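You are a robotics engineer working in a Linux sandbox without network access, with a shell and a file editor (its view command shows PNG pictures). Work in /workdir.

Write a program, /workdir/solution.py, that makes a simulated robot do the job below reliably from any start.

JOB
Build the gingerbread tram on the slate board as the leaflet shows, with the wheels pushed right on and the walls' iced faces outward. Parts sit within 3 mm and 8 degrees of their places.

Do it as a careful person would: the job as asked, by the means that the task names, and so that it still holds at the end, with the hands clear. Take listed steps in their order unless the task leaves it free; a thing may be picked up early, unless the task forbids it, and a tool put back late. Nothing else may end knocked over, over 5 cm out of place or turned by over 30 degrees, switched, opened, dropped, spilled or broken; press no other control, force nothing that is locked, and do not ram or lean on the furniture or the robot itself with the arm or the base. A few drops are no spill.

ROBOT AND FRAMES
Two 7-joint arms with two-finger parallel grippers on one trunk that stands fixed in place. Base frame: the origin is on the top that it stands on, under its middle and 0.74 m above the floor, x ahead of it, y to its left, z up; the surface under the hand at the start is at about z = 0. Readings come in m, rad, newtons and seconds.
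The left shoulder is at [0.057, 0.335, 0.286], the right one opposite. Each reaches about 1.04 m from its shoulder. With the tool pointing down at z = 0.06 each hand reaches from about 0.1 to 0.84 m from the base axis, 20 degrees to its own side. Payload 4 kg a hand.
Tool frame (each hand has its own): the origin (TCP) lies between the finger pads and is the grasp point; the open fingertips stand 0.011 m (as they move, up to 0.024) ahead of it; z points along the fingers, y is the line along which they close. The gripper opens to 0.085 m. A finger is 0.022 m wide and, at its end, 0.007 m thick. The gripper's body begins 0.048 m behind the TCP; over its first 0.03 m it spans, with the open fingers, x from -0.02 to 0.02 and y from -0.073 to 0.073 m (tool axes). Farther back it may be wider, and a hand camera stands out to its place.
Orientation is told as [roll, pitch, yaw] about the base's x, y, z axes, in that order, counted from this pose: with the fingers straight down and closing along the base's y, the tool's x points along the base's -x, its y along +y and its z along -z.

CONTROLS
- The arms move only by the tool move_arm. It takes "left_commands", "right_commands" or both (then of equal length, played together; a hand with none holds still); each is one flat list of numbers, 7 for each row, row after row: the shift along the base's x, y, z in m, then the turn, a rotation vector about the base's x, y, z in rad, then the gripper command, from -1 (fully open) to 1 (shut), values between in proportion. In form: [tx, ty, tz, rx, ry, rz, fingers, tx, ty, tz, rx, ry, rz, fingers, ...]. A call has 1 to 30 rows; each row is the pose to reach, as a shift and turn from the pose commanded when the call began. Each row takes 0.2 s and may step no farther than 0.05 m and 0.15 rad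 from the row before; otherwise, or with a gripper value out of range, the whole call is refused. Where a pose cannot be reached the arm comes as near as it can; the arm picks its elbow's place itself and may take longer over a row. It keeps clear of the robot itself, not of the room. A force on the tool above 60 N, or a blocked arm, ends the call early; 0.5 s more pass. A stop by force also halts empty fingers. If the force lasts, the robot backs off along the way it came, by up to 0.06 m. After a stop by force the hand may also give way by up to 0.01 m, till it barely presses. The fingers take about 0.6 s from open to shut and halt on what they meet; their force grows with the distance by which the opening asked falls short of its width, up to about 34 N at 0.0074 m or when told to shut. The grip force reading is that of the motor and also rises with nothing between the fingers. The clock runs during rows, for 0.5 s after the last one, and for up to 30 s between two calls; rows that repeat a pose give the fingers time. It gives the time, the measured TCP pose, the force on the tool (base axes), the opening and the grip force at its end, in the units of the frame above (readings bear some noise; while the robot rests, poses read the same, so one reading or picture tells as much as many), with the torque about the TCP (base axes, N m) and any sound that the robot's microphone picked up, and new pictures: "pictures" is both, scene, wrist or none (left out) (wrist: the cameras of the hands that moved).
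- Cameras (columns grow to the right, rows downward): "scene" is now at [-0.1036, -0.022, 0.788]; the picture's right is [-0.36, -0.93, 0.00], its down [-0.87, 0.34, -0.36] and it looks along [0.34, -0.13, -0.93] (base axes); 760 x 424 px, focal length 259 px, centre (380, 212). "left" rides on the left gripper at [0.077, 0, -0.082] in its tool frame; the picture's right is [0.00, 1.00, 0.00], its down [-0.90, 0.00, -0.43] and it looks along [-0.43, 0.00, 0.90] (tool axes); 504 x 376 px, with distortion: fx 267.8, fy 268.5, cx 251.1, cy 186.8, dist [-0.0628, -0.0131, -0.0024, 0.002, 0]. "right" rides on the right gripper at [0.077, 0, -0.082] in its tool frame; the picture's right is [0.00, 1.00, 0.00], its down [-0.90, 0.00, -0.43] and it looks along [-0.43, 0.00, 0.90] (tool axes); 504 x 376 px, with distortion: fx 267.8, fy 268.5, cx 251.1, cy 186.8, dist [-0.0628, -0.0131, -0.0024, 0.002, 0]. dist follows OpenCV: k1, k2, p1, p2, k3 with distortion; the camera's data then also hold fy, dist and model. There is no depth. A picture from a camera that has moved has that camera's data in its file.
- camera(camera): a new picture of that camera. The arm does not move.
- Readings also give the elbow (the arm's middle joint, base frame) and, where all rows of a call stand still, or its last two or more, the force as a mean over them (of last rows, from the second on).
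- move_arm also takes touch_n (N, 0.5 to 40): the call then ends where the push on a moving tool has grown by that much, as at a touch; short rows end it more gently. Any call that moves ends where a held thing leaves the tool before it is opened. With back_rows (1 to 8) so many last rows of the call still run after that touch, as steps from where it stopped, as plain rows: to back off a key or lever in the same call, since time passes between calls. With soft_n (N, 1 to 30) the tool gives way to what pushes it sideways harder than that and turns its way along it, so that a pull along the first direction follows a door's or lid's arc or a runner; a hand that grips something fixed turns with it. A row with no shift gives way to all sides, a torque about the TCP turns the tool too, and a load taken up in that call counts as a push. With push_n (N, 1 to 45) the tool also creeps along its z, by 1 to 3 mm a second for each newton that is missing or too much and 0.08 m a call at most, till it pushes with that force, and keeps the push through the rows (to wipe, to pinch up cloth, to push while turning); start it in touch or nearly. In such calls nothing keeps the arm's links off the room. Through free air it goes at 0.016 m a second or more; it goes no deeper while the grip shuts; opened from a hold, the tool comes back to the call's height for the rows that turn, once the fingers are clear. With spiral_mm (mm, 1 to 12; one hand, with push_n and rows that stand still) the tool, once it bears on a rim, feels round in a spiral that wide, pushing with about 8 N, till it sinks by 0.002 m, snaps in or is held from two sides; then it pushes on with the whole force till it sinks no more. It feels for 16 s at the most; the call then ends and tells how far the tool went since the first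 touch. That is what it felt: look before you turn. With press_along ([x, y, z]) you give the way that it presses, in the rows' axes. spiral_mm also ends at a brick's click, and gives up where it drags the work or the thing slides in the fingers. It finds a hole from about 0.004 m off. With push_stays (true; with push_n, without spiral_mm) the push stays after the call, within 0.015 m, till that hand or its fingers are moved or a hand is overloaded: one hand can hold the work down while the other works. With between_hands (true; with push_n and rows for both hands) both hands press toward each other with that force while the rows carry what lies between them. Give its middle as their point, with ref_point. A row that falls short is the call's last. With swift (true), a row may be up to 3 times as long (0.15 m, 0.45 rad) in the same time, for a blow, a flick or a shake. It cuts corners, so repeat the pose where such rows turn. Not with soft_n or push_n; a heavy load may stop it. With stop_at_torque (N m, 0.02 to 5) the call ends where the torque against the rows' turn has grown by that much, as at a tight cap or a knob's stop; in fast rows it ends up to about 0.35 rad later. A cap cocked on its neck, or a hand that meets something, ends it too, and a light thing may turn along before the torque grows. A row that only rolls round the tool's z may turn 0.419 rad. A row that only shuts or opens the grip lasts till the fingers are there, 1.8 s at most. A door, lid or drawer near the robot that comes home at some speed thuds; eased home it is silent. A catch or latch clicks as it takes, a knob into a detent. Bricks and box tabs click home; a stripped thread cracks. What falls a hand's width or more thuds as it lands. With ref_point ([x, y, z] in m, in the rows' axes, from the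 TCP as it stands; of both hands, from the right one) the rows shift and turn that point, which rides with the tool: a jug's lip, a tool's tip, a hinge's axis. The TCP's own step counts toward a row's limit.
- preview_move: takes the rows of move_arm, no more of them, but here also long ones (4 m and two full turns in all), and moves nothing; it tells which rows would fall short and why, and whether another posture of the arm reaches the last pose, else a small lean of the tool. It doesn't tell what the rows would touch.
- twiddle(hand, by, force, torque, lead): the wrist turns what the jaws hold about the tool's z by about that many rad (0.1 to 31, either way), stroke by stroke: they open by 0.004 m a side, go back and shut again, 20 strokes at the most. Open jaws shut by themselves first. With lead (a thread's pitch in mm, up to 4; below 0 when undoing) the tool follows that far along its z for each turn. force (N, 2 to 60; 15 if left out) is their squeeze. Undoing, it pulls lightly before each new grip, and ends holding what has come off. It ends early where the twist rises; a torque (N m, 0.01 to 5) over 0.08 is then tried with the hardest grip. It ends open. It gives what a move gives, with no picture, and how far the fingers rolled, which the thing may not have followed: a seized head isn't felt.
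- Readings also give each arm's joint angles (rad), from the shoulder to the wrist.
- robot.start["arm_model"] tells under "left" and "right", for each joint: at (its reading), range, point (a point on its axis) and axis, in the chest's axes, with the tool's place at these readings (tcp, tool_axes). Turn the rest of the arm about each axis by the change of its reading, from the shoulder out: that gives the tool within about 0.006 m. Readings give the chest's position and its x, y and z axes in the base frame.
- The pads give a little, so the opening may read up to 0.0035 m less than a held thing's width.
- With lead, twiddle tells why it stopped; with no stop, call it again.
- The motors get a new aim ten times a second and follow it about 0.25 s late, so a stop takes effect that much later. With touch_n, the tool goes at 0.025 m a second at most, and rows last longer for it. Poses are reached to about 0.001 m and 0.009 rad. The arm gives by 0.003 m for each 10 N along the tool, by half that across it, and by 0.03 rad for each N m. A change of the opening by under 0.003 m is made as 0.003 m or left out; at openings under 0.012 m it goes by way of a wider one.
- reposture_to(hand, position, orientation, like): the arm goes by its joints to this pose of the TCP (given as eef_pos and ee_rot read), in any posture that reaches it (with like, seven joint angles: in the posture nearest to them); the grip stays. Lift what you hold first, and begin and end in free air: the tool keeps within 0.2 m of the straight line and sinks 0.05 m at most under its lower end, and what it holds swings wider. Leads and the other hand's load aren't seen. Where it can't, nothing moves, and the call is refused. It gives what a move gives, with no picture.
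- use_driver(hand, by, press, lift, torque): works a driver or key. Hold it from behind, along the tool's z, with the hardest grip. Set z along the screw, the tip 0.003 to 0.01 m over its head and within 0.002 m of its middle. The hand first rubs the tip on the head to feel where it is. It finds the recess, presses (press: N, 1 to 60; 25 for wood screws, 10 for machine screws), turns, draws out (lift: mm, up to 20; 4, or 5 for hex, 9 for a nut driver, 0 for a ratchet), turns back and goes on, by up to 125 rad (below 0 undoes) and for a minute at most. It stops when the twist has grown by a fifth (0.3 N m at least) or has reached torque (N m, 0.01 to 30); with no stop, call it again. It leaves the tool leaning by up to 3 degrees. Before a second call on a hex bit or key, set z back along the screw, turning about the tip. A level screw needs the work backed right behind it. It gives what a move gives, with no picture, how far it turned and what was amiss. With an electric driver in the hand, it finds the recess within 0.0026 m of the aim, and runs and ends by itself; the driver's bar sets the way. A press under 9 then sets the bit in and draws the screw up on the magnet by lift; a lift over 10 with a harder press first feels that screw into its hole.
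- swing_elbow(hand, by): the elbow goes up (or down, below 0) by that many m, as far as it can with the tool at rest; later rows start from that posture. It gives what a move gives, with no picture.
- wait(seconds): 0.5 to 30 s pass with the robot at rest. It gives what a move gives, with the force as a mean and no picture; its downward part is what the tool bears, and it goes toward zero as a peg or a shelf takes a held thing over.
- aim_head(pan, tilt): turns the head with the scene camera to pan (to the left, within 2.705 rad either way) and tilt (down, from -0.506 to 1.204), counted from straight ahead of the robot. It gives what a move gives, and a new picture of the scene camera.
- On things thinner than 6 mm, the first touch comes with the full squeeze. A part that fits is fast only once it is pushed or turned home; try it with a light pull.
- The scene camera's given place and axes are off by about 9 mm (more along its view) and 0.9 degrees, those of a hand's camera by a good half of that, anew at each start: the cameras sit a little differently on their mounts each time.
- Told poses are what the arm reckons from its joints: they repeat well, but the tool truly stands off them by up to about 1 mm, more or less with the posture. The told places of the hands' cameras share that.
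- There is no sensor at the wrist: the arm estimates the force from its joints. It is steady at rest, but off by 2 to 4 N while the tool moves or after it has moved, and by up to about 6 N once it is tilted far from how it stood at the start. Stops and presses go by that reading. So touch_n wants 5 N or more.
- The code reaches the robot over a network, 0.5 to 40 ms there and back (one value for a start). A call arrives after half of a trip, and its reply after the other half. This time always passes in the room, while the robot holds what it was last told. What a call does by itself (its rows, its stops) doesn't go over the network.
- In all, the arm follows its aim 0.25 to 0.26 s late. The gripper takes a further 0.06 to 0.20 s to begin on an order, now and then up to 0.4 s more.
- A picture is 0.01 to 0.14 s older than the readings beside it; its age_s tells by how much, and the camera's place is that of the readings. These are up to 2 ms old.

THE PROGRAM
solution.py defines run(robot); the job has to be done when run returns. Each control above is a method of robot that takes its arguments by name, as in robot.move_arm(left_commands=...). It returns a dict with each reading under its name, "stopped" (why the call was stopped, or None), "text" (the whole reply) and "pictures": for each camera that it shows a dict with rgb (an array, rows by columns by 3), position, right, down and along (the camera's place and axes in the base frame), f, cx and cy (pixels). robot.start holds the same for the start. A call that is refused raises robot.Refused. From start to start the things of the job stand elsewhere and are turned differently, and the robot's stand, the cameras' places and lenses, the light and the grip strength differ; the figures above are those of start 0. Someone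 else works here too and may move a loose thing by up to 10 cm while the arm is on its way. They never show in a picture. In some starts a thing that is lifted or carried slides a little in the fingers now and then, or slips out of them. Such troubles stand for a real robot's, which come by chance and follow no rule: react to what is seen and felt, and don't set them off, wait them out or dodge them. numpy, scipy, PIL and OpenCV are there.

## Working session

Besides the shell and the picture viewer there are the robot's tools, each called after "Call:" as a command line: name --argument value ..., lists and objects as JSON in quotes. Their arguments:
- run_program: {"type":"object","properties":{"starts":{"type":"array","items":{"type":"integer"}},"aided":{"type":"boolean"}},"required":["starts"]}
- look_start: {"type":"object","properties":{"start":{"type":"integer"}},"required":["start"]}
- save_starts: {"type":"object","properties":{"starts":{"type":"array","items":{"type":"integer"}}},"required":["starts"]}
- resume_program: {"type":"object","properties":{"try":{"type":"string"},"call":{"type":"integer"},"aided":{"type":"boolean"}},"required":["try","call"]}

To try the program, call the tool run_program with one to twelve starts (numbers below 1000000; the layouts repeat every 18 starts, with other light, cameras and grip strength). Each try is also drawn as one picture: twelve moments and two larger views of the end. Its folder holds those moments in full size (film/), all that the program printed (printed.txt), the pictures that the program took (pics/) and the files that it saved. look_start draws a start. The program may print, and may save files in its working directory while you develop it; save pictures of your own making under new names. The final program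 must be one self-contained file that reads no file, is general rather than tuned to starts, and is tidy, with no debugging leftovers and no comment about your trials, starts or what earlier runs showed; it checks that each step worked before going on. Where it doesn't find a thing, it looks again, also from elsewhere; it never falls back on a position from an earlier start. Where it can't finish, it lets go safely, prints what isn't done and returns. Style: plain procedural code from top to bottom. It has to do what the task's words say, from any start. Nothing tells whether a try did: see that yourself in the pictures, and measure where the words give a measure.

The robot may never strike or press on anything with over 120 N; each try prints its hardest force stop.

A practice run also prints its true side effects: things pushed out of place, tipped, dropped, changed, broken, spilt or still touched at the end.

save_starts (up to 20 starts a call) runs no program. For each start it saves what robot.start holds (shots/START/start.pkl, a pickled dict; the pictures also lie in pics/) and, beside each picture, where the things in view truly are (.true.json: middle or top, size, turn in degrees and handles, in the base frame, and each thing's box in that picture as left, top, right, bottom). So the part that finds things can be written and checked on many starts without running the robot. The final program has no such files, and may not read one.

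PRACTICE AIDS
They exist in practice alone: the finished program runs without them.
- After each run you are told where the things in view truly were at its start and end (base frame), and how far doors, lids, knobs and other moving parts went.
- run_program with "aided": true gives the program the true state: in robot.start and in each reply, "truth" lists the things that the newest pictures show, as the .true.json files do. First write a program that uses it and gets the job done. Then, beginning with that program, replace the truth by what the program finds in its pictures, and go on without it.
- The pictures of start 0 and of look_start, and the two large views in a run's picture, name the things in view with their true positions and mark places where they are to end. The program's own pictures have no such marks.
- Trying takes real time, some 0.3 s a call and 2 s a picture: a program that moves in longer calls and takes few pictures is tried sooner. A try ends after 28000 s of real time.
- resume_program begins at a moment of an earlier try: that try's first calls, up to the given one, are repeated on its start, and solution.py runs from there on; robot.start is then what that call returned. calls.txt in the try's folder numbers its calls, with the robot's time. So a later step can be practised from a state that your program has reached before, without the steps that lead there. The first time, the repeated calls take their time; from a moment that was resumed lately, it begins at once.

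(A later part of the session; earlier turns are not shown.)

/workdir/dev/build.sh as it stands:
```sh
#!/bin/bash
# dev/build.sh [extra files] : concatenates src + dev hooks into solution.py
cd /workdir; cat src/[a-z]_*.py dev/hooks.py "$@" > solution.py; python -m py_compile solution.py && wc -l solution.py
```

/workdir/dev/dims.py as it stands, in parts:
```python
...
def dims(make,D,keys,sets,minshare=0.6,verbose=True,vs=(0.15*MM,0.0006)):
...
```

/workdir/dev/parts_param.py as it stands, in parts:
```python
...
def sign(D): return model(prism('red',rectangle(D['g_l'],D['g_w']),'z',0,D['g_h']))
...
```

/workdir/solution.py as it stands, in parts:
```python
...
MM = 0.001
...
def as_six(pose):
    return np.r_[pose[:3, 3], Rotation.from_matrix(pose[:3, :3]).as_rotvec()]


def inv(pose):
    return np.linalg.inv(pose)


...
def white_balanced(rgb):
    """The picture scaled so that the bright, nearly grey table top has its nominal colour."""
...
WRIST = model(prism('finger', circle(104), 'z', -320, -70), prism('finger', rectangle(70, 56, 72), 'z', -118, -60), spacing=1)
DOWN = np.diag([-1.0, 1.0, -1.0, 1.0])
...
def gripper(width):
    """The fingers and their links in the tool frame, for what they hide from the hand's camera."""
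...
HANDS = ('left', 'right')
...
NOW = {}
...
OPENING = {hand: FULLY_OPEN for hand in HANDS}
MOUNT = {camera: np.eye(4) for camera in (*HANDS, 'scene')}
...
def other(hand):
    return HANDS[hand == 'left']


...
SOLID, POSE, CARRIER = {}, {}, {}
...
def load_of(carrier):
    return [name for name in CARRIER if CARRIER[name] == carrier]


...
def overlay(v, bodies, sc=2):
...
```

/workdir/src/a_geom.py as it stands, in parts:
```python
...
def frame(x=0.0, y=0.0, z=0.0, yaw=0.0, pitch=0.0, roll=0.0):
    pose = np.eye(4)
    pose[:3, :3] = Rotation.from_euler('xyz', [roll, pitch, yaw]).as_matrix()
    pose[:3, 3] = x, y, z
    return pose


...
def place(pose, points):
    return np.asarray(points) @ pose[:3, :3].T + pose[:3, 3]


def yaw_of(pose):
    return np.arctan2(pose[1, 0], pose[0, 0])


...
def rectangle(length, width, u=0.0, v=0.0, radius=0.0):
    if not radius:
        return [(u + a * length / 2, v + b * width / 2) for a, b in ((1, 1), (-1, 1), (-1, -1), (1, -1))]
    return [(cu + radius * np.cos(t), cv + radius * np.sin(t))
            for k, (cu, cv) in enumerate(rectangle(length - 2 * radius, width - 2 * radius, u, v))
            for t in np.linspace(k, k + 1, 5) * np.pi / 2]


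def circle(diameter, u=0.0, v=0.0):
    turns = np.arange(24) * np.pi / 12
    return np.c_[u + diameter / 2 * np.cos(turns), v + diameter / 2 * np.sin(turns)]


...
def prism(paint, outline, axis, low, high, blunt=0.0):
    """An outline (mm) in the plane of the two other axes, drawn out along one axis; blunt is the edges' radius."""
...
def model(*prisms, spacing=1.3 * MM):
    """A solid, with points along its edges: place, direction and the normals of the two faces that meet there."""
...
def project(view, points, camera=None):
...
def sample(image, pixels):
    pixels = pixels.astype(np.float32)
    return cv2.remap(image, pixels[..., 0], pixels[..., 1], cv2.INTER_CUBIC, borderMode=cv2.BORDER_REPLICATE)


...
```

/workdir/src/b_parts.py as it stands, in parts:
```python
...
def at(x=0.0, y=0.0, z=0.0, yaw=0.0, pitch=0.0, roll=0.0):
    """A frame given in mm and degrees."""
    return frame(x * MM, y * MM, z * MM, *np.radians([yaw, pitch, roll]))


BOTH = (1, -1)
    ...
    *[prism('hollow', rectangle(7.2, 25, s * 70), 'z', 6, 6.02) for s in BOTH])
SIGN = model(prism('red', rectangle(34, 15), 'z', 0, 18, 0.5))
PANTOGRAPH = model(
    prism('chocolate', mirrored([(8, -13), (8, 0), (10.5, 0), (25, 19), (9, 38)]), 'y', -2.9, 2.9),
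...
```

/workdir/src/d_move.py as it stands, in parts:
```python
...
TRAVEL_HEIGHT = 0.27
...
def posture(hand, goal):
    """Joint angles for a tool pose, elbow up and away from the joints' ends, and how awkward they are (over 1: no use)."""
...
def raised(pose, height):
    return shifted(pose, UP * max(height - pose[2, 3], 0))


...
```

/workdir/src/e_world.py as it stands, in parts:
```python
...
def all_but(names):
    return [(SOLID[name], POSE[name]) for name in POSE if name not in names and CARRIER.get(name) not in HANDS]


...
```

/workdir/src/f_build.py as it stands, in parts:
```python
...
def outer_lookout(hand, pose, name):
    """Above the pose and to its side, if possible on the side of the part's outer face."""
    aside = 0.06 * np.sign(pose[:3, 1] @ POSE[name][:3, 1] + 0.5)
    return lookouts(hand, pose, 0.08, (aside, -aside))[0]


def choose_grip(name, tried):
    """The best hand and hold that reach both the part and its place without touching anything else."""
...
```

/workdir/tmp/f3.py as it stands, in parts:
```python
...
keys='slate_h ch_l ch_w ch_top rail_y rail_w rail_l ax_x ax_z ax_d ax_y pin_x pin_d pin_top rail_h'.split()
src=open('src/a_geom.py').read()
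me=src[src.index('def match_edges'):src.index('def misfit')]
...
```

```bash
cd /workdir && cat runs/024_start3/printed.txt; grep -n -E "SLID|TROUBLE|width|held" runs/024_start3/log.txt | cut -c1-200 | head -50; echo; grep -E "SLID" runs/024_start40/log.txt | cut -c1-200; echo; grep -E "SLID" runs/023_start3/log.txt | cut -c1-200; ls runs/024_start3 | tail -20
```

```text
Trying again: stopped in row 4 (right hand): the held thing left the tool; the commanded pose is now the measured one
Trying again: the floor is not where it was seen
Trying again: the floor is not where it was seen
Trying again: the floor is nowhere to be seen
Trying again: the floor is nowhere to be seen
Trying again: the floor is not where it was seen
Trying again: the floor is nowhere to be seen
Trying again: the floor is not where it was seen
Stopping: the floor could not be set in
Not done: floor, end wall 1, end wall 2, side wall 1, side wall 2, roof, sign 1, sign 2, pantograph
59:[58 219/166] width 26.900 11.000 [1.3, 0.0, 0.5]
60:[64 227/175] held wheel 1 [-0.22  0.87 -0.16 -0.19  0.1   1.49] 0.947 107 0.947 1
64:[68 232/181] held wheel 1 [ 0.21  0.05 -0.2  -0.03  9.51  1.04] 0.856 89 0.856 1
67:[71 237/187] held wheel 1 [ 0.07 -0.2  -0.34  0.03  5.35  0.68] 0.871 88 0.871 1
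77:[86 265/206] width 26.900 10.900 [0.2, -0.2, 0.9]
78:[92 280/222] held wheel 2 [-1.31  1.31 -0.75 -0.31  6.15  0.99] 0.954 103 0.954 1
82:[96 285/229] held wheel 2 [-0.06  0.06 -0.02  0.    3.61  1.15] 0.825 85 0.825 1
85:[101 292/237] held wheel 2 [-0.17 -0.33 -0.42  0.08  3.68  1.09] 0.842 85 0.842 1
95:[117 325/263] width 26.400 12.300 [-0.1, 1.2, 0.6]
96:[123 334/272] SLID wheel 3 [-0.92  0.7  -3.21 -0.34 77.84 -0.18] 0.926 112 0.718 1
100:[127 338/279] held wheel 3 [ 0.14  0.28  0.16 -0.02  6.83  0.31] 0.876 99 0.876 1
103:[131 345/287] held wheel 3 [-0.06 -0.41  0.03  0.13  1.77  0.69] 0.807 92 0.807 1
113:[146 367/306] width 26.400 11.400 [0.3, 0.4, 1.5]
114:[152 375/316] SLID wheel 4 [-0.3  -0.17  4.7   0.15 72.55  0.57] 0.938 106 0.281 1
118:[156 380/324] held wheel 4 [-0.02 -0.15  0.09  0.09  1.28  0.15] 0.821 92 0.821 1
121:[161 388/332] held wheel 4 [-0.   -0.1   0.05 -0.01  2.26  0.12] 0.812 91 0.812 1
131:[177 418/360] width 39.200 13.800 [-0.8, 1.0, 1.8]
132:[183 426/369] SLID floor [-0.96 -0.86  7.14 -0.13 -2.71  3.51] 0.739 369 0.421 1
135:[184 428/372] TROUBLE floor stopped in row 4 (right hand): the held thing left the tool; the commanded pose is now the measured one
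188:[243 669/534] TROUBLE floor the floor is not where it was seen
215:[274 778/609] TROUBLE floor the floor is not where it was seen
275:[336 1023/779] TROUBLE floor the floor is nowhere to be seen
336:[394 1275/954] TROUBLE floor the floor is nowhere to be seen
356:[414 1366/1014] TROUBLE floor the floor is not where it was seen
418:[477 1620/1174] TROUBLE floor the floor is nowhere to be seen
437:[497 1712/1230] TROUBLE floor the floor is not where it was seen

[210 471/431] SLID floor [  0.69   0.03  -0.27   1.66 -29.29  -2.48] 0.756 381 0.690 1
[607 1076/1152] SLID floor [ -0.6    0.45   8.89  -0.33 -30.52  -0.63] 0.755 370 0.037 1
[626 1104/1186] SLID floor [  0.63   0.01  -0.18   1.19 -17.94  -0.81] 0.726 368 0.661 1
[672 1173/1266] SLID floor [  1.31   0.48   4.02  -2.39 -75.17   1.26] 0.755 376 0.591 1
[715 1241/1348] SLID floor [  1.72   0.28  -0.41  -3.12 -29.66   1.  ] 0.754 404 0.692 1

s174_floor_pick.pkl
s185_floor_trouble.jpg
s185_floor_trouble.pkl
s243_floor_unseen.jpg
s243_floor_unseen.pkl
s244_floor_trouble.jpg
s244_floor_trouble.pkl
s274_floor_unseen.jpg
s274_floor_unseen.pkl
s275_floor_trouble.jpg
s275_floor_trouble.pkl
s414_floor_unseen.jpg
s414_floor_unseen.pkl
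s415_floor_trouble.jpg
s415_floor_trouble.pkl
s497_floor_unseen.jpg
s497_floor_unseen.pkl
s498_floor_trouble.jpg
s498_floor_trouble.pkl
solution.py
```

```bash
cd /workdir && cat dev/crop.py dev/off.py; ls runs/024_start20 | grep sign; python dev/crop.py tmp/a.png 2 runs/024_start20/s407_sign_1_place.jpg:0:380,150,630,400 runs/024_start20/s436_sign_2_place.jpg:0:380,150,630,400 runs/024_start20/s439_sign_2_place.jpg:0:380,150,630,400
```

```text
import sys,cv2,numpy as np
# crop.py out scale file:k:x0,y0,x1,y1 ...   (k-th view of a SHOW strip; box in 1x pixels of the turned picture)
ims=[]
for a in sys.argv[3:]:
    f,k,b=a.split(':'); im=cv2.imread(f); k=int(k); x0,y0,x1,y1=[2*int(t) for t in b.split(',')] if b else (0,0,1008,752)
    im=im[y0:y1,1008*k+x0:1008*k+x1]; s=float(sys.argv[2]); ims.append(cv2.resize(im,None,fx=s,fy=s,interpolation=cv2.INTER_AREA))
H=max(i.shape[0] for i in ims); cv2.imwrite(sys.argv[1],np.hstack([cv2.copyMakeBorder(i,0,H-i.shape[0],0,4,0) for i in ims]))
import glob,sys
exec(open('/workdir/solution.py').read())
def load(pat):
    d=pickle.load(open(sorted(glob.glob('/workdir/runs/'+pat+'*.pkl'))[0],'rb'))
    for D,k in((POSE,'POSE'),(CARRIER,'CARRIER'),(MOUNT,'MOUNT'),(NOW,'NOW')): D.clear(); D.update(d[k])
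    for v in d['views']:
        v['rgb']=white_balanced(v['raw']); v['hidden']=[]
        if 'tool' in v:
            h=v.get('hand') or min(HANDS,key=lambda h:norm(tool(h)[:3,3]-v['tool'][:3,3])); v['hand']=h
            v['fingers']=gripper(v.get('width',NOW[h+'_grip_width'])),v['tool']; v['hidden']=[v['fingers']]+[(SOLID[n],v['tool']@POSE[n]) for n in load_of(h)]
    return d['views']
def zoom(v,bodies,box,sc=5):
    """turned picture, box in turned 1x px"""
    im=overlay(v,bodies,sc); x0,y0,x1,y1=[t*sc for t in box]; return im[y0:y1,x0:x1]
def mont(ims,out='/workdir/tmp/a.png',cols=1):
    H=max(i.shape[0] for i in ims);W=max(i.shape[1] for i in ims)
    ims=[cv2.copyMakeBorder(np.ascontiguousarray(i),0,H-i.shape[0],0,W-i.shape[1],0) for i in ims]
    while len(ims)%cols: ims.append(np.zeros_like(ims[0]))
    cv2.imwrite(out,np.vstack([np.hstack(ims[i:i+cols]) for i in range(0,len(ims),cols)]))
s394_sign_1_pick.jpg
s394_sign_1_pick.pkl
s407_sign_1_place.jpg
s407_sign_1_place.pkl
s411_sign_1_place.jpg
s411_sign_1_place.pkl
s416_sign_1_check.jpg
s416_sign_1_check.pkl
s423_sign_2_pick.jpg
s423_sign_2_pick.pkl
s436_sign_2_place.jpg
s436_sign_2_place.pkl
s439_sign_2_place.jpg
s439_sign_2_place.pkl
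s441_sign_2_place.jpg
s441_sign_2_place.pkl
s442_sign_2_trouble.jpg
s442_sign_2_trouble.pkl
s451_sign_2_place.jpg
s451_sign_2_place.pkl
s454_sign_2_place.jpg
s454_sign_2_place.pkl
s456_sign_2_place.jpg
s456_sign_2_place.pkl
s459_sign_2_trouble.jpg
s459_sign_2_trouble.pkl
s468_sign_2_place.jpg
s468_sign_2_place.pkl
s471_sign_2_place.jpg
s471_sign_2_place.pkl
s473_sign_2_place.jpg
s473_sign_2_place.pkl
s478_sign_2_place.jpg
s478_sign_2_place.pkl
s483_sign_2_check.jpg
s483_sign_2_check.pkl
```

View /workdir/tmp/a.png

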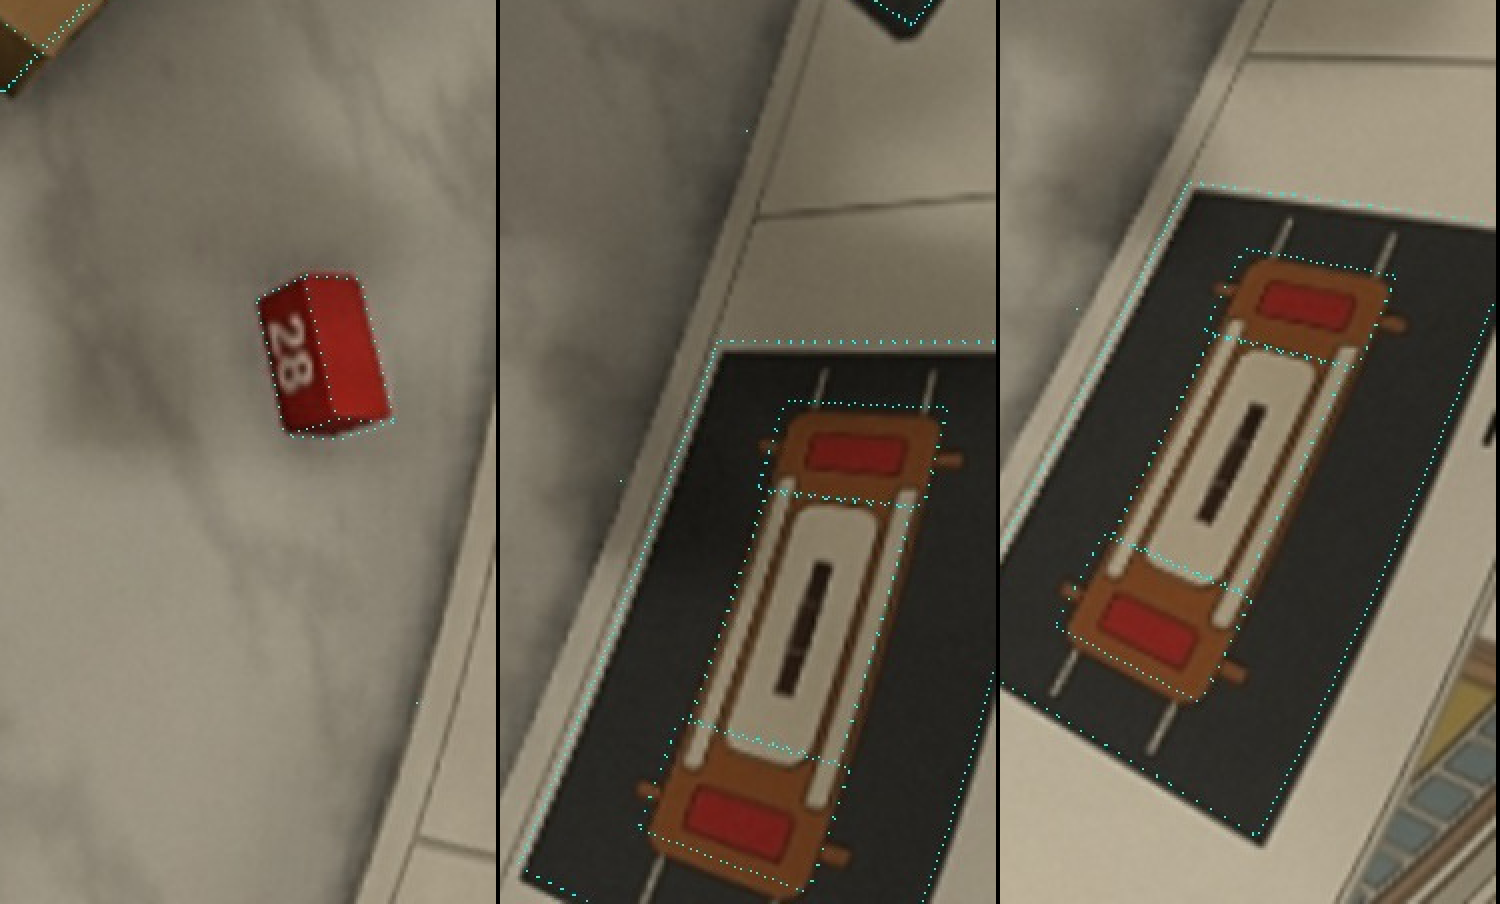

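```bash
cd /workdir && cat > dev/off.py <<'E'
import glob,sys
exec(open('/workdir/solution.py').read())
def NOTE(*a): print(*[('%.3f' % x if isinstance(x, float) else x) for x in a])
def SHOW(*a): pass
def load(pat):
    d=pickle.load(open(sorted(glob.glob('/workdir/runs/'+pat+'*.pkl'))[0],'rb'))
    for D,k in((POSE,'POSE'),(CARRIER,'CARRIER'),(MOUNT,'MOUNT'),(NOW,'NOW'),(OPENING,'OPENING')): D.clear(); D.update(d.get(k,{}))
    for v in d['views']:
        v['rgb']=white_balanced(v['raw']); v['hidden']=[]
        if 'tool' in v:
            fix=v['camera']@inv(v['told']@MOUNT[v['hand']])
            T=v['tools']
            v['hidden']=[(SOLID[n],fix@T[h][0]@POSE[n]) for h in HANDS for n in load_of(h)]+[(gripper(T[h][1]),fix@T[h][0]) for h in HANDS]+[(WRIST,fix@T[other(v['hand'])][0])]
    return d['views']
def zoom(v,bodies,box,sc=5):
    """turned picture, box in turned 1x px"""
    im=overlay(v,bodies,sc); x0,y0,x1,y1=[t*sc for t in box]; return im[y0:y1,x0:x1]
def mont(ims,out='/workdir/tmp/a.png',cols=1):
    H=max(i.shape[0] for i in ims);W=max(i.shape[1] for i in ims)
    ims=[cv2.copyMakeBorder(np.ascontiguousarray(i),0,H-i.shape[0],0,W-i.shape[1],0) for i in ims]
    while len(ims)%cols: ims.append(np.zeros_like(ims[0]))
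    cv2.imwrite(out,np.vstack([np.hstack(ims[i:i+cols]) for i in range(0,len(ims),cols)]))
E
cat > tmp/s1.py <<'E'
exec(open('/workdir/dev/off.py').read())
ims=[]
for p in ['024_start20/s407','024_start20/s411','024_start20/s436','024_start20/s439','024_start20/s468','024_start20/s478']:
    v=load(p)[0]; n=load_of(v['hand'])[0]
    im=zoom(v,[(SOLID[n],v['tool']@POSE[n])],(185,85,315,195),4)
    ims.append(np.clip(im*1.5,0,255).astype(np.uint8)); print(p,as_six(inv(DOWN)@POSE[n]@DOWN)/MM if 0 else POSE[n][:3,3]/MM)
mont(ims,cols=3)
E
python tmp/s1.py
```

```text
024_start20/s407 [ 1.32 -0.04 26.87]
024_start20/s411 [ 1.17 -0.02 27.01]
024_start20/s436 [-5.18 -0.   27.68]
024_start20/s439 [ 3.47  0.02 22.47]
024_start20/s468 [ 1.02  0.05 24.3 ]
024_start20/s478 [ 0.53  0.03 25.19]
```

View /workdir/tmp/a.png

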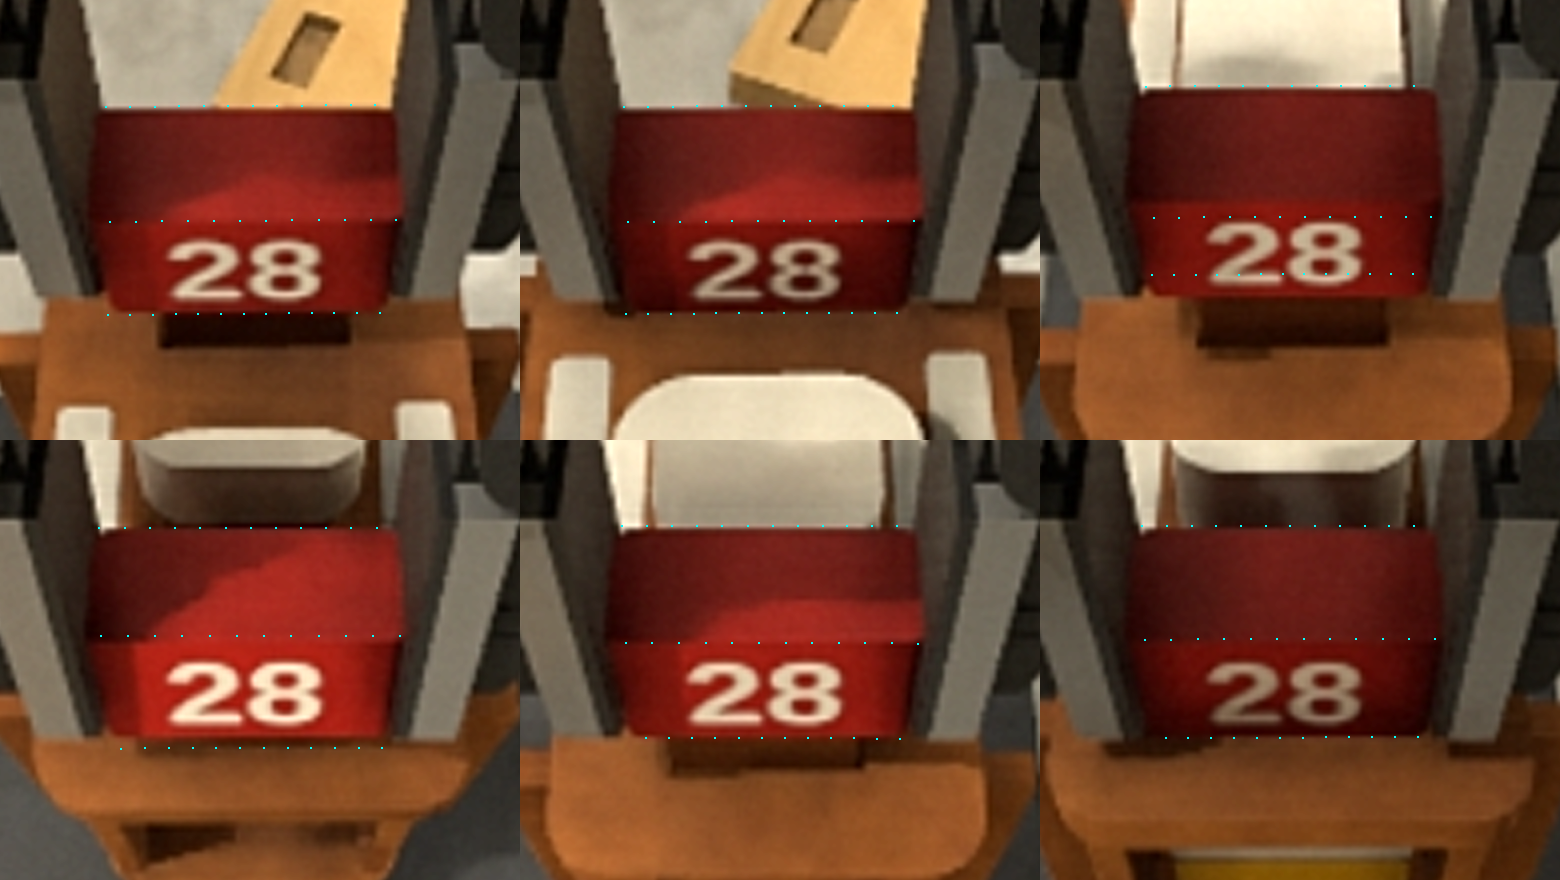

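```bash
cd /workdir && cat > tmp/s2.py <<'E'
exec(open('/workdir/dev/off.py').read())
ims=[]
def rect(v,pose):
    eye=place(inv(pose),v['camera'][:3,3]); s=np.sign(eye[1])
    u,z=np.meshgrid(np.arange(-20,20,0.05),np.arange(21,-3,-0.05))
    P=np.stack([-s*u,0*u+s*7.5,z],-1)*MM
    im=sample(v['raw'],project(v,place(pose,P)))[:,:,::-1]
    im=np.clip(im*(230/np.percentile(im[...,1],98)),0,255).astype(np.uint8).copy()
    for k in range(-20,20,2): cv2.line(im,(int((k+20)*20),0),(int((k+20)*20),480),(0,255,255) if k%10==0 else (90,90,0),1)
    for k in range(-2,21,2): cv2.line(im,(0,int((21-k)*20)),(800,int((21-k)*20)),(0,255,255) if k%10==0 else (90,90,0),1)
    return im
for p in ['024_start20/s407','024_start20/s468']:
    v=load(p)[0]; n=load_of(v['hand'])[0]
    ims.append(rect(v,v['tool']@POSE[n]))
for p,n in [('024_start20/s394','sign 1'),('024_start20/s423','sign 2')]:
    v=load(p)[1]; ims.append(rect(v,POSE[n]))
mont(ims,cols=2)
E
python tmp/s2.py
```

```text
(no output)
```

View /workdir/tmp/a.png

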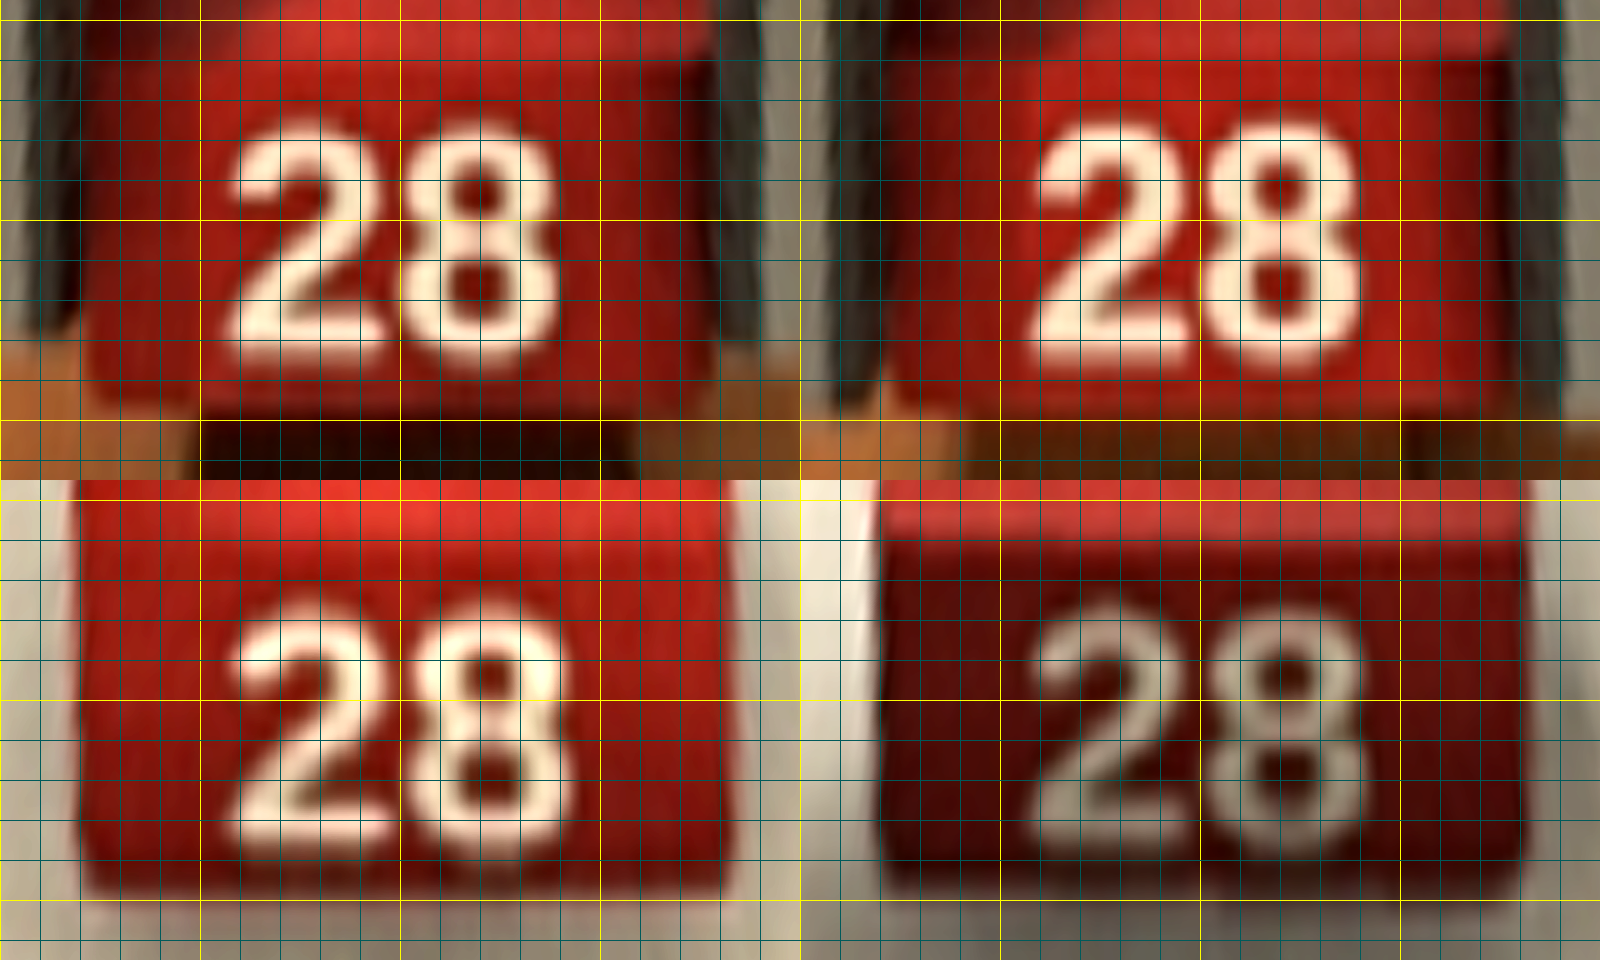

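```bash
cd /workdir && cat dev/dims.py; cat tmp/f2.py | head -60; python - <<'E'
import json,glob
f=sorted(glob.glob('/workdir/shots/4/pics/*scene*.true.json'))[0]
for t in json.load(open(f))['things']: print(t['name'],t['size'],t['foot_top_z'])
E
```

```text
exec(open('/workdir/dev/off.py').read())
def sets_for(name, pats):
    """each set: views, start pose, others, spread"""
    out=[]
    for pat in pats:
      for f in sorted(glob.glob('/workdir/runs/'+pat+'*.pkl')):
        V=load(f[len('/workdir/runs/'):-4])
        if name not in POSE or 'tool' not in V[0]: continue
        if CARRIER.get(name) in HANDS:
            t=V[-1]['tool']; W=[]; tc=V[-1]['camera']
            for v in V:
                c=tc@inv(v['camera']); W.append(dict(v,camera=c@v['camera'],hidden=moved([v['fingers']]+all_but([name]),c)))
            out.append(dict(f=f[-28:-4],V=W,pose=t@POSE[name],others=[],held=True))
        else:
            if name not in f.replace('_',' ') and CARRIER.get(name,name)!='board': continue
            out.append(dict(f=f[-28:-4],V=V,pose=POSE[name],others=all_but([name]),held=False))
    return out
def dims(make,D,keys,sets,minshare=0.6,verbose=True,vs=(0.15*MM,0.0006)):
    D=dict(D); keep=[]
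    for s in sets:
        r=refine(s['V'],[(make(D),np.eye(4))],s['pose'],[2*MM]*3+[0.03]*3,s['others'],(5,3,2))
        if r['share']>minshare and r['count']>30: s['start']=s['pose']; s['pose']=r['pose']; keep.append(s)
    nk=len(keys)
    for it in range(3):
        m=make(D); M2=[]
        for k in keys:
            for eps in(1e-5,-1e-5):
                m2=make({**D,k:D[k]+eps})
                if m2['edges'].shape==m['edges'].shape: break
            M2.append((m2,eps))
        H=np.eye(nk)/1.5**2; g=np.zeros(nk); res=[]
        for s in keep:
            F=[match_edges(v,m,s['pose'],s['others']+v['hidden'],2) for v in s['V']]
            dd=[np.array([(seen_points(m2,f['chosen'],place(inv(s['pose']),v['camera'][:3,3]))-f['points'])/eps for m2,eps in M2]) for v,f in zip(s['V'],F)]; nv=len(F)
            def errors(x):
                return np.concatenate([misfit(v,dict(f,points=f['points']+np.tensordot(x[:nk]/MM,d,1)),s['pose']@nudge(x[nk:nk+6]),v['camera']@nudge(x[nk+6+6*i:][:6])) for i,(v,f,d) in enumerate(zip(s['V'],F,dd))])
            spread=np.r_[[1e-9]*nk,[2*MM]*3,[0.03]*3,([vs[0]]*3+[vs[1]]*3)*nv]; w=np.concatenate([f['weight'] for f in F])
            x,_=solve(errors,w,np.zeros(len(spread)),spread,0.6); e=errors(x); res.append(e)
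            spread[:nk]=MM; J=np.array([(errors(x+1e-6*u)-e)/1e-6 for u in np.eye(len(x))]).T*spread
            t=(w/0.6/(1+(e/0.6)**2))**2; N=J.T@(J*t[:,None]); b=J.T@(t*e); N[nk:,nk:]+=np.eye(len(x)-nk); b[nk:]+=(x/spread)[nk:]
            K=N[:nk,nk:]@np.linalg.inv(N[nk:,nk:]); H+=N[:nk,:nk]-K@N[nk:,:nk]; g+=b[:nk]-K@b[nk:]
            s['pose']=s['pose']@nudge(x[nk:nk+6])
        st=-np.linalg.solve(H,g)
        for k,d in zip(keys,st): D[k]+=d
    print(len(keep),'sets; median %.3f'%np.median(abs(np.concatenate(res))),' '.join('%s=%.2f(%.2f)'%(k,D[k],s) for k,s in zip(keys,np.diag(np.linalg.inv(H))**.5)))
    if verbose:
        for s in keep: print('   ',s['f'],s['held'],as_six(inv(s['start'])@s['pose'])/MM,'z %.2f'%(s['pose'][2,3]/MM))
    return D
def mk_floor(D): return model(
    prism('ginger', rectangle(D['L'], D['W'], radius=D['r']), 'z', 10-D['t'], 10, D['b']),
    prism('red', rectangle(D['sl'], D['sw'], radius=3), 'z', 10, D['sh'], D['sb']),
    *[prism('hollow', circle(D['hd'], s * D['hx']), 'z', 10, 10.02) for s in BOTH],
    *[prism('hollow', rectangle(D['ow'], D['ol'], s * D['ox']), 'z', 10, 10.02) for s in BOTH])
D_floor=dict(L=176,W=54,r=8,t=10,b=0.5,sl=40,sw=24,sh=24,sb=2.5,hd=6.4,hx=32,ow=6.3,ol=24.4,ox=70)
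def mk_board(D): return model(
    prism('slate', rectangle(D['L'], D['W']), 'z', D['z0'], D['z1'], D['b']),
    prism('ginger', rectangle(D['cl'], D['cw']), 'z', D['z1']-2, 46, D['cb']),
    *[prism('icing', rectangle(D['rl'], D['rw'], 0, s * D['ry']), 'z', D['z1'], D['rz']) for s in BOTH],
    *[prism('icing', circle(D['ad'], s * D['ax'], D['az']), 'y', -D['ay'], D['ay'], D['ab']) for s in BOTH],
    *[prism('icing', circle(D['pd'], s * D['px']), 'z', 45, D['pz'], D['ab']) for s in BOTH])
D_board=dict(L=230,W=130,z0=0,z1=14,b=0.5,cl=110,cw=28,cb=0.5,rl=218,rw=3,ry=20,rz=15,ad=6,ax=32,az=31.5,ay=29,ab=1,pd=6,px=32,pz=59)
def mk_wheel(D): return model(
    prism('chocolate', circle(D['d']), 'y', -D['t'], D['t'], D['b']),
    *[prism('icing', circle(D['ro']), 'y', s * D['t'], s * (D['t']+0.3)) for s in BOTH],
    *[prism('chocolate', circle(D['ri']), 'y', s * D['t'], s * (D['t']+0.32)) for s in BOTH])
D_wheel=dict(d=28,t=5,b=0.3,ro=21,ri=16)
def mk_end(D): return model(
    prism('ginger', mirrored([(D['bw'], D['bz']), (D['bw'], 0), (D['W'], 0), (D['W'], D['H']), (D['so'], D['H']), (D['so'], D['sz']), (D['si'], D['sz']),
                              (D['si'], D['H']), (D['tw'], D['H']), (D['tw'], D['tz'])]), 'y', -D['t'], D['t'], D['b']),
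    prism('icing', band(D['iw'], D['m'], D['ih']), 'y', D['t'], D['iy']),
    prism('blue', band(D['ww'], D['w0'], D['w1']), 'y', D['t'], D['iy']+0.02),
    prism('yellow', band(D['iw'], D['y0'], D['m']), 'y', D['t'], D['iy']))
D_end=dict(bw=12,bz=-14,W=37,H=60,so=26.6,sz=30,si=19.5,tw=12,tz=76,t=3,b=0.2,iw=35.7,m=29,ih=57,iy=3.2,ww=28.2,w0=33.2,w1=53.2,y0=2.3)
def mk_side(D): return model(
    prism('ginger', mirrored([(D['si'], 0), (D['si'], D['sz']), (D['so'], D['sz']), (D['so'], 0), (D['L'], 0), (D['L'], D['H'])]), 'y', -D['t'], D['t'], D['b']),
    prism('icing', band(D['iw'], D['m'], D['ih']), 'y', D['t'], D['iy']),
    *[prism('blue', band(D['ww'], D['w0'], D['w1'], k * D['p']), 'y', D['t'], D['iy']+0.02) for k in np.arange(6) - 2.5],
    prism('yellow', band(D['iw'], D['y0'], D['m']), 'y', D['t'], D['iy']))
D_side=dict(si=66.5,sz=30,so=73.6,L=84,H=60,t=3,b=0.2,iw=129,m=29.5,ih=57,iy=3.2,ww=15.7,w0=33.6,w1=53.2,p=20.67,y0=2.3)
def mk_roof(D): return model(
    prism('ginger', rectangle(D['L'], D['W'], radius=D['r']), 'z', 6-D['t'], 6, D['b']),
    prism('icing', rectangle(D['cl'], D['cw'], radius=8), 'z', 5, D['ch'], D['cb']),
    prism('hollow', rectangle(D['pl'], D['pw']), 'z', D['ch'], D['ch']+0.02),
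    *[prism('icing', rectangle(D['sl'], D['sw'], 0, s * D['sy']), 'z', 6, D['sz']) for s in BOTH],
    *[prism('hollow', rectangle(D['ow'], D['ol'], s * D['ox']), 'z', 6, 6.02) for s in BOTH])
D_roof=dict(L=176,W=56,r=8,t=6,b=0.3,cl=96.4,cw=30.4,ch=20,cb=0.3,pl=16.4,pw=6.5,sl=116.2,sw=7.2,sy=21.5,sz=6.3,ow=6.8,ol=24.9,ox=70.1)
def mk_sign(D): return model(prism('red', rectangle(D['L'], D['W']), 'z', 0, D['H'], D['b']))
D_sign=dict(L=34,W=15,H=18,b=1)
def mk_panto(D): return model(
    prism('chocolate', mirrored([(D['tw'], D['tz']), (D['tw'], 0), (D['a'], 0), (D['W'], D['m']), (D['c'], D['H'])]), 'y', -D['t'], D['t'], D['b']),
    *[prism('icing', [(D['dw'], D['m']), (0, D['m']+D['dh']), (-D['dw'], D['m']), (0, D['m']-D['dh'])], 'y', s * D['t'], s * (D['t']+0.2)) for s in BOTH])
D_panto=dict(tw=8,tz=-13,a=10.5,W=25,m=19,c=9,H=38,t=2.9,b=0.2,dw=14.8,dh=12.4)
exec(open('/workdir/dev/dims.py').read())
R=sys.argv[2:]
def sets(kd,kinds=('pick','place')):
    out=[]
    for r in R:
      for f in sorted(glob.glob(f'/workdir/runs/{r}*/s*_{kd.replace(" ","_")}*.pkl')):
        b=f.split('/')[-1][5:-4]; name,what=b.rsplit('_',1); name=name.replace('_',' ')
        if what not in kinds: continue
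        V=load(f[len('/workdir/runs/'):-4])
        if what=='place':
            t=V[-1]['tool']; tc=V[-1]['camera']
            W=[dict(v,camera=tc,hidden=moved([v['fingers']]+all_but([name]),tc@inv(v['camera']))) for v in V]
            out.append(dict(f=f[-34:-4],V=W,pose=t@POSE[name],others=[],held=True))
        else: out.append(dict(f=f[-34:-4],V=V,pose=POSE[name],others=all_but([name]),held=False))
    return out
T={'sign':(mk_sign,D_sign,'L W H b'),'pantograph':(mk_panto,D_panto,'a W m c H t dw dh'),'end wall':(mk_end,D_end,'W H so sz si tw tz t iw m ih ww w0 w1 y0'),
'side wall':(mk_side,D_side,'si sz so L H t iw m ih ww w0 w1 p y0'),'roof':(mk_roof,D_roof,'L W t b cl cw ch cb pl pw sl sw sy ow ol ox'),'floor':(mk_floor,D_floor,'L W t b sl sw sh sb hd hx ow ol ox'),'wheel':(mk_wheel,D_wheel,'d t b ro ri')}
for kd in sys.argv[1].split(','):
    mk,D,keys=T[kd]; print(kd); dims(mk,D,keys.split(),sets(kd),0.5,True)
slate board [0.23, 0.13, 0.059] [0.0, 0.059]
chocolate wheel [0.028, 0.028, 0.011] [0.002, 0.037]
chocolate wheel [0.028, 0.028, 0.011] [0.002, 0.037]
chocolate wheel [0.028, 0.028, 0.011] [0.002, 0.037]
chocolate wheel [0.028, 0.028, 0.011] [0.002, 0.037]
gingerbread floor [0.176, 0.054, 0.024] [0.0, 0.024]
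gingerbread end wall [0.074, 0.006, 0.09] [0.008, 0.098]
gingerbread end wall [0.074, 0.006, 0.09] [0.008, 0.098]
gingerbread side wall [0.168, 0.006, 0.06] [0.006, 0.066]
gingerbread side wall [0.168, 0.006, 0.06] [0.006, 0.066]
gingerbread roof [0.176, 0.056, 0.02] [0.0, 0.02]
marzipan sign [0.034, 0.015, 0.018] [0.0, 0.018]
marzipan sign [0.034, 0.015, 0.018] [0.0, 0.018]
chocolate pantograph [0.05, 0.006, 0.051] [0.007, 0.058]
biscuit holder [0.2, 0.044, 0.022] [0.0, 0.022]
biscuit holder [0.13, 0.084, 0.012] [0.0, 0.012]
```

```bash
cd /workdir && python - <<'E'
import re
p='src/a_geom.py'; s=open(p).read()
s=s.replace('''def circle(diameter, u=0.0, v=0.0):
    turns = np.arange(24) * np.pi / 12''','''def circle(diameter, u=0.0, v=0.0, sides=24):
    turns = np.arange(sides) * 2 * np.pi / sides''')
open(p,'w').write(s)
E
dev/build.sh; cat > tmp/s3.py <<'E'
exec(open('/workdir/dev/dims.py').read())
TWO=[(-8.4,11),(-7.9,13),(-6.4,14.3),(-4.6,14.7),(-2.6,14.2),(-1.2,12.8),(-0.8,11.1),(-1.4,9.2),(-5.3,5.1),(-0.7,5.1),(-0.7,3.1),(-8.6,3.1),(-7.7,5.8),(-3.4,10),(-3.2,11.8),(-4.6,12.7),(-5.9,12.1),(-6.2,10.8)]
def mk(D):
    T=lambda pts,s:[(-s*(u*D['su']+D['ou']),(z-9)*D['sz']+D['oz']) for u,z in pts]
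    L=[('icing',TWO,0),('icing',circle(D['d1'],D['u8'],D['z1'],14),0),('icing',circle(D['d2'],D['u8'],D['z2'],14),0),('red',circle(D['h1'],D['u8'],D['y1'],8),0.02),('red',circle(D['h2'],D['u8'],D['y2'],8),0.02)]
    return model(prism('red',rectangle(D['L'],D['W'],radius=D['r']),'z',0,D['H'],D['b']),*[prism(p,T(o,s),'y',s*D['W']/2,s*(D['W']/2+D['t']+e)) for s in BOTH for p,o,e in L])
D=dict(L=34,W=15,H=18,r=2,b=0.2,t=0.05,su=1,sz=1,ou=0,oz=9,d1=7.1,d2=7.7,z1=11.2,z2=6.7,u8=4.4,h1=3,h2=3.4,y1=11.3,y2=6.5)
def sets(R):
    out=[]
    for r in R:
      for f in sorted(glob.glob(f'/workdir/runs/{r}*/s*_sign*.pkl')):
        b=f.split('/')[-1][5:-4]; name,what=b.rsplit('_',1); name=name.replace('_',' ')
        if what not in ('pick','place'): continue
        try: V=load(f[len('/workdir/runs/'):-4])
        except KeyError as e: print('old',f); continue
        if what=='place':
            v=V[0]
            out.append(dict(f=f[-34:-4],V=[dict(v,hidden=v['hidden'][1:])],pose=v['tool']@P0[name],others=all_but([]),held=True))
        else:
            out.append(dict(f=f[-34:-4],V=V,pose=POSE[name],others=all_but([name]),held=False))
            P0[name]=None
            g=sorted(glob.glob(f'/workdir/runs/{r}*/s*_{name.replace(" ","_")}_place.pkl'))
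            d=pickle.load(open(g[0],'rb')); P=d['POSE'][name]
            q=at(yaw=90*round(np.degrees(yaw_of(P))/90))@DOWN; P0[name]=frame(0,0,0.0265)@q
    return out
P0={}
if __name__=='__main__':
    S=sets(['024_start20','023'])
    D=dims(mk,D,'su sz ou oz d1 d2 z1 z2 u8 h1 h2 y1 y2'.split(),S,0.4,True)
    D=dims(mk,D,'L W H r su sz ou oz'.split(),S,0.4,False)
E
python tmp/s3.py
```

```text
1297 solution.py
old /workdir/runs/023_start3/s1187_sign_1_pick.pkl
old /workdir/runs/023_start3/s1200_sign_1_place.pkl
old /workdir/runs/023_start3/s1344_sign_2_pick.pkl
old /workdir/runs/023_start3/s1357_sign_2_place.pkl
14 sets; median 0.119 su=1.03(0.01) sz=0.99(0.01) ou=0.08(0.09) oz=8.99(0.06) d1=7.12(0.09) d2=7.59(0.09) z1=11.24(0.07) z2=6.32(0.08) u8=4.02(0.09) h1=2.79(0.08) h2=3.29(0.09) y1=11.40(0.07) y2=6.30(0.07)
    s/024_start20/s394_sign_1_pick False [  0.14   0.11  -0.14  10.23 -10.6   -7.  ] z 0.07
    /024_start20/s407_sign_1_place True [ 0.32 -0.13 -2.05 -8.18 -3.57  4.21] z 137.15
    /024_start20/s411_sign_1_place True [ 0.14  0.21 -1.8  -1.59 -7.11  7.2 ] z 123.10
    s/024_start20/s423_sign_2_pick False [ 0.11  0.31 -0.51  6.1  -2.21 -3.12] z 0.63
    /024_start20/s436_sign_2_place True [-0.3   0.13  0.55  0.71 12.12  8.62] z 139.65
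    /024_start20/s439_sign_2_place True [-0.14  0.77  0.26 -6.36 12.51  1.27] z 134.45
    /024_start20/s441_sign_2_place True [-0.34  0.26  0.87  1.55  6.79 -0.58] z 140.66
    /024_start20/s451_sign_2_place True [0.14 0.05 0.85 0.46 7.72 3.8 ] z 139.25
    /024_start20/s454_sign_2_place True [-0.12  0.48  0.8  -0.36  4.82 -0.64] z 134.65
    /024_start20/s456_sign_2_place True [-0.28  0.4   0.84  1.01  5.45 -0.44] z 140.10
    /024_start20/s468_sign_2_place True [-0.24  0.07  0.69 -0.6   4.42  1.97] z 137.39
    /024_start20/s471_sign_2_place True [-0.28  0.66  0.33 -0.68 19.61  7.54] z 123.53
    /024_start20/s473_sign_2_place True [-0.24  0.41  0.58  2.13  7.83  4.37] z 137.57
    /024_start20/s478_sign_2_place True [-0.17  0.37  0.21 -0.96 15.57  5.71] z 123.56
14 sets; median 0.114 L=33.99(0.13) W=15.13(0.10) H=17.94(0.20) r=2.34(0.16) su=1.03(0.01) sz=0.99(0.01) ou=0.04(0.08) oz=9.03(0.11)
```

```bash
cd /workdir && python - <<'E'
p='src/b_parts.py'; s=open(p).read()
s=s.replace('''SIGN = model(prism('red', rectangle(34, 15), 'z', 0, 18, 0.5))
''','''FIGURE_TWO = [(-8.6, 11), (-8.1, 13), (-6.5, 14.2), (-4.7, 14.6), (-2.6, 14.1), (-1.2, 12.8), (-0.8, 11.1), (-1.4, 9.2),
              (-5.4, 5.1), (-0.7, 5.1), (-0.7, 3.2), (-8.8, 3.2), (-7.9, 5.8), (-3.4, 10), (-3.2, 11.8), (-4.7, 12.7),
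              (-6, 12.1), (-6.3, 10.8)]
ROUTE_NUMBER = [('icing', FIGURE_TWO, 7.55), ('icing', circle(7.2, 4.2, 11.2, 14), 7.55), ('icing', circle(7.7, 4.2, 6.35, 14), 7.55),
                ('red', circle(2.85, 4.2, 11.4, 8), 7.57), ('red', circle(3.35, 4.2, 6.3, 8), 7.57)]
SIGN = model(
    prism('red', rectangle(34, 15, radius=2.3), 'z', 0, 18, 0.2),
    *[prism(paint, np.multiply(outline, (-s, 1)), 'y', s * 7.5, s * top) for s in BOTH for paint, outline, top in ROUTE_NUMBER])
''')
open(p,'w').write(s)
E
dev/build.sh; sed -n 176,203p runs/024_start20/calls.txt; cat > tmp/r1.py <<'E'
exec(open('/workdir/dev/off.py').read())
import os
for f in sorted(glob.glob('/workdir/runs/024_start20/s1[78]*pkl')+glob.glob('/workdir/runs/024_start20/s19*pkl')):
    load(f[len('/workdir/runs/'):-4]); print(f[-25:], NOW['left_eef_pos'],NOW['left_ee_rot'],NOW['left_joint angles'],NOW['right_eef_pos'])
for tried in ([],[('left',0,0,False,False),('left',0,0,False,True)]*2):
    g=choose_grip('floor',tried); goal=outer_lookout('left',g['start'],'floor'); print(goal[:3,3],yaw_of(goal@DOWN),posture('left',goal),posture('left',raised(goal,TRAVEL_HEIGHT)))
print(NOW['arm_model']['left']['range'])
E
python tmp/r1.py
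```

```text
1304 solution.py
176 441.6 s move_arm
177 443.1 s move_arm
178 444.3 s move_arm
179 444.3 s camera
180 447.2 s move_arm
181 451.9 s reposture_to
182 451.9 s camera
183 453.1 s move_arm
184 454.6 s move_arm
185 455.5 s camera
186 456.7 s move_arm
187 458.2 s move_arm
188 461.8 s camera
189 463.0 s move_arm
190 464.6 s move_arm
191 468.2 s camera
192 469.4 s move_arm
193 470.8 s move_arm
194 480.6 s reposture_to
195 480.6 s preview_move
196 482.3 s move_arm
197 482.3 s camera
198 483.9 s move_arm
199 483.9 s camera
200 485.2 s move_arm
201 487.1 s move_arm
202 488.4 s move_arm
203 490.5 s move_arm
20/s171_wheel_4_place.pkl [0.2499, 0.5999, 0.3595] [0.0, -0.003, -1.201] [-0.763, 0.038, 0.211, 1.651, -0.012, 1.454, -0.965] [0.4055, -0.0204, 0.0523]
20/s174_wheel_4_place.pkl [0.2499, 0.5999, 0.3595] [0.0, -0.003, -1.201] [-0.763, 0.038, 0.211, 1.651, -0.012, 1.454, -0.965] [0.3964, -0.028, 0.0481]
20/s179_wheel_4_check.pkl [0.25, 0.5998, 0.3595] [0.0, -0.003, -1.201] [-0.763, 0.038, 0.211, 1.651, -0.012, 1.454, -0.965] [0.4293, -0.0801, 0.1281]
20/s183_floor_trouble.pkl [0.2499, 0.5998, 0.3595] [0.002, -0.003, -1.201] [-0.763, 0.038, 0.211, 1.651, -0.012, 1.454, -0.965] [0.2501, -0.5997, 0.3602]
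20/s187_floor_trouble.pkl [0.2496, 0.5996, 0.4102] [0.002, -0.003, -1.201] [-0.757, 0.033, 0.218, 1.496, -0.01, 1.614, -0.965] [0.2501, -0.5999, 0.36]
20/s191_floor_trouble.pkl [0.25, 0.5994, 0.46] [0.002, -0.003, -1.201] [-0.754, 0.047, 0.227, 1.321, -0.014, 1.775, -0.962] [0.2501, -0.5999, 0.36]
20/s195_floor_trouble.pkl [0.25, 0.6002, 0.5098] [0.002, -0.003, -1.201] [-0.757, 0.086, 0.243, 1.115, -0.026, 1.944, -0.951] [0.2501, -0.5999, 0.36]
grip floor ('left', 0, 0, False, False) 0.437
[ 0.18 -0.34  0.12] 2.94027943353882 (array([ 1.43,  1.09,  0.13,  0.65, -0.12,  1.4 , -1.15]), np.float64(0.07585583080962197)) (array([ 1.44,  1.12,  0.91,  0.1 , -0.87,  1.94, -1.15]), np.float64(3.0829517717523287))
grip floor ('left', 1, 0, False, False) 0.936
[ 0.25 -0.3   0.1 ] 1.3694829720842625 (array([ 1.27,  1.01,  0.  ,  0.88, -0.  ,  1.26,  0.5 ]), np.float64(0.00110129143341352)) (array([ 1.33,  0.96,  0.28,  0.45, -0.23,  1.75,  0.56]), np.float64(0.14592952251543115))
[[-3.05433, 3.05433], [-2.19911, 2.19911], [-3.05433, 3.05433], [0.03491, 2.53073], [-3.05433, 3.05433], [-2.04204, 2.04204], [-3.05433, 3.05433]]
```

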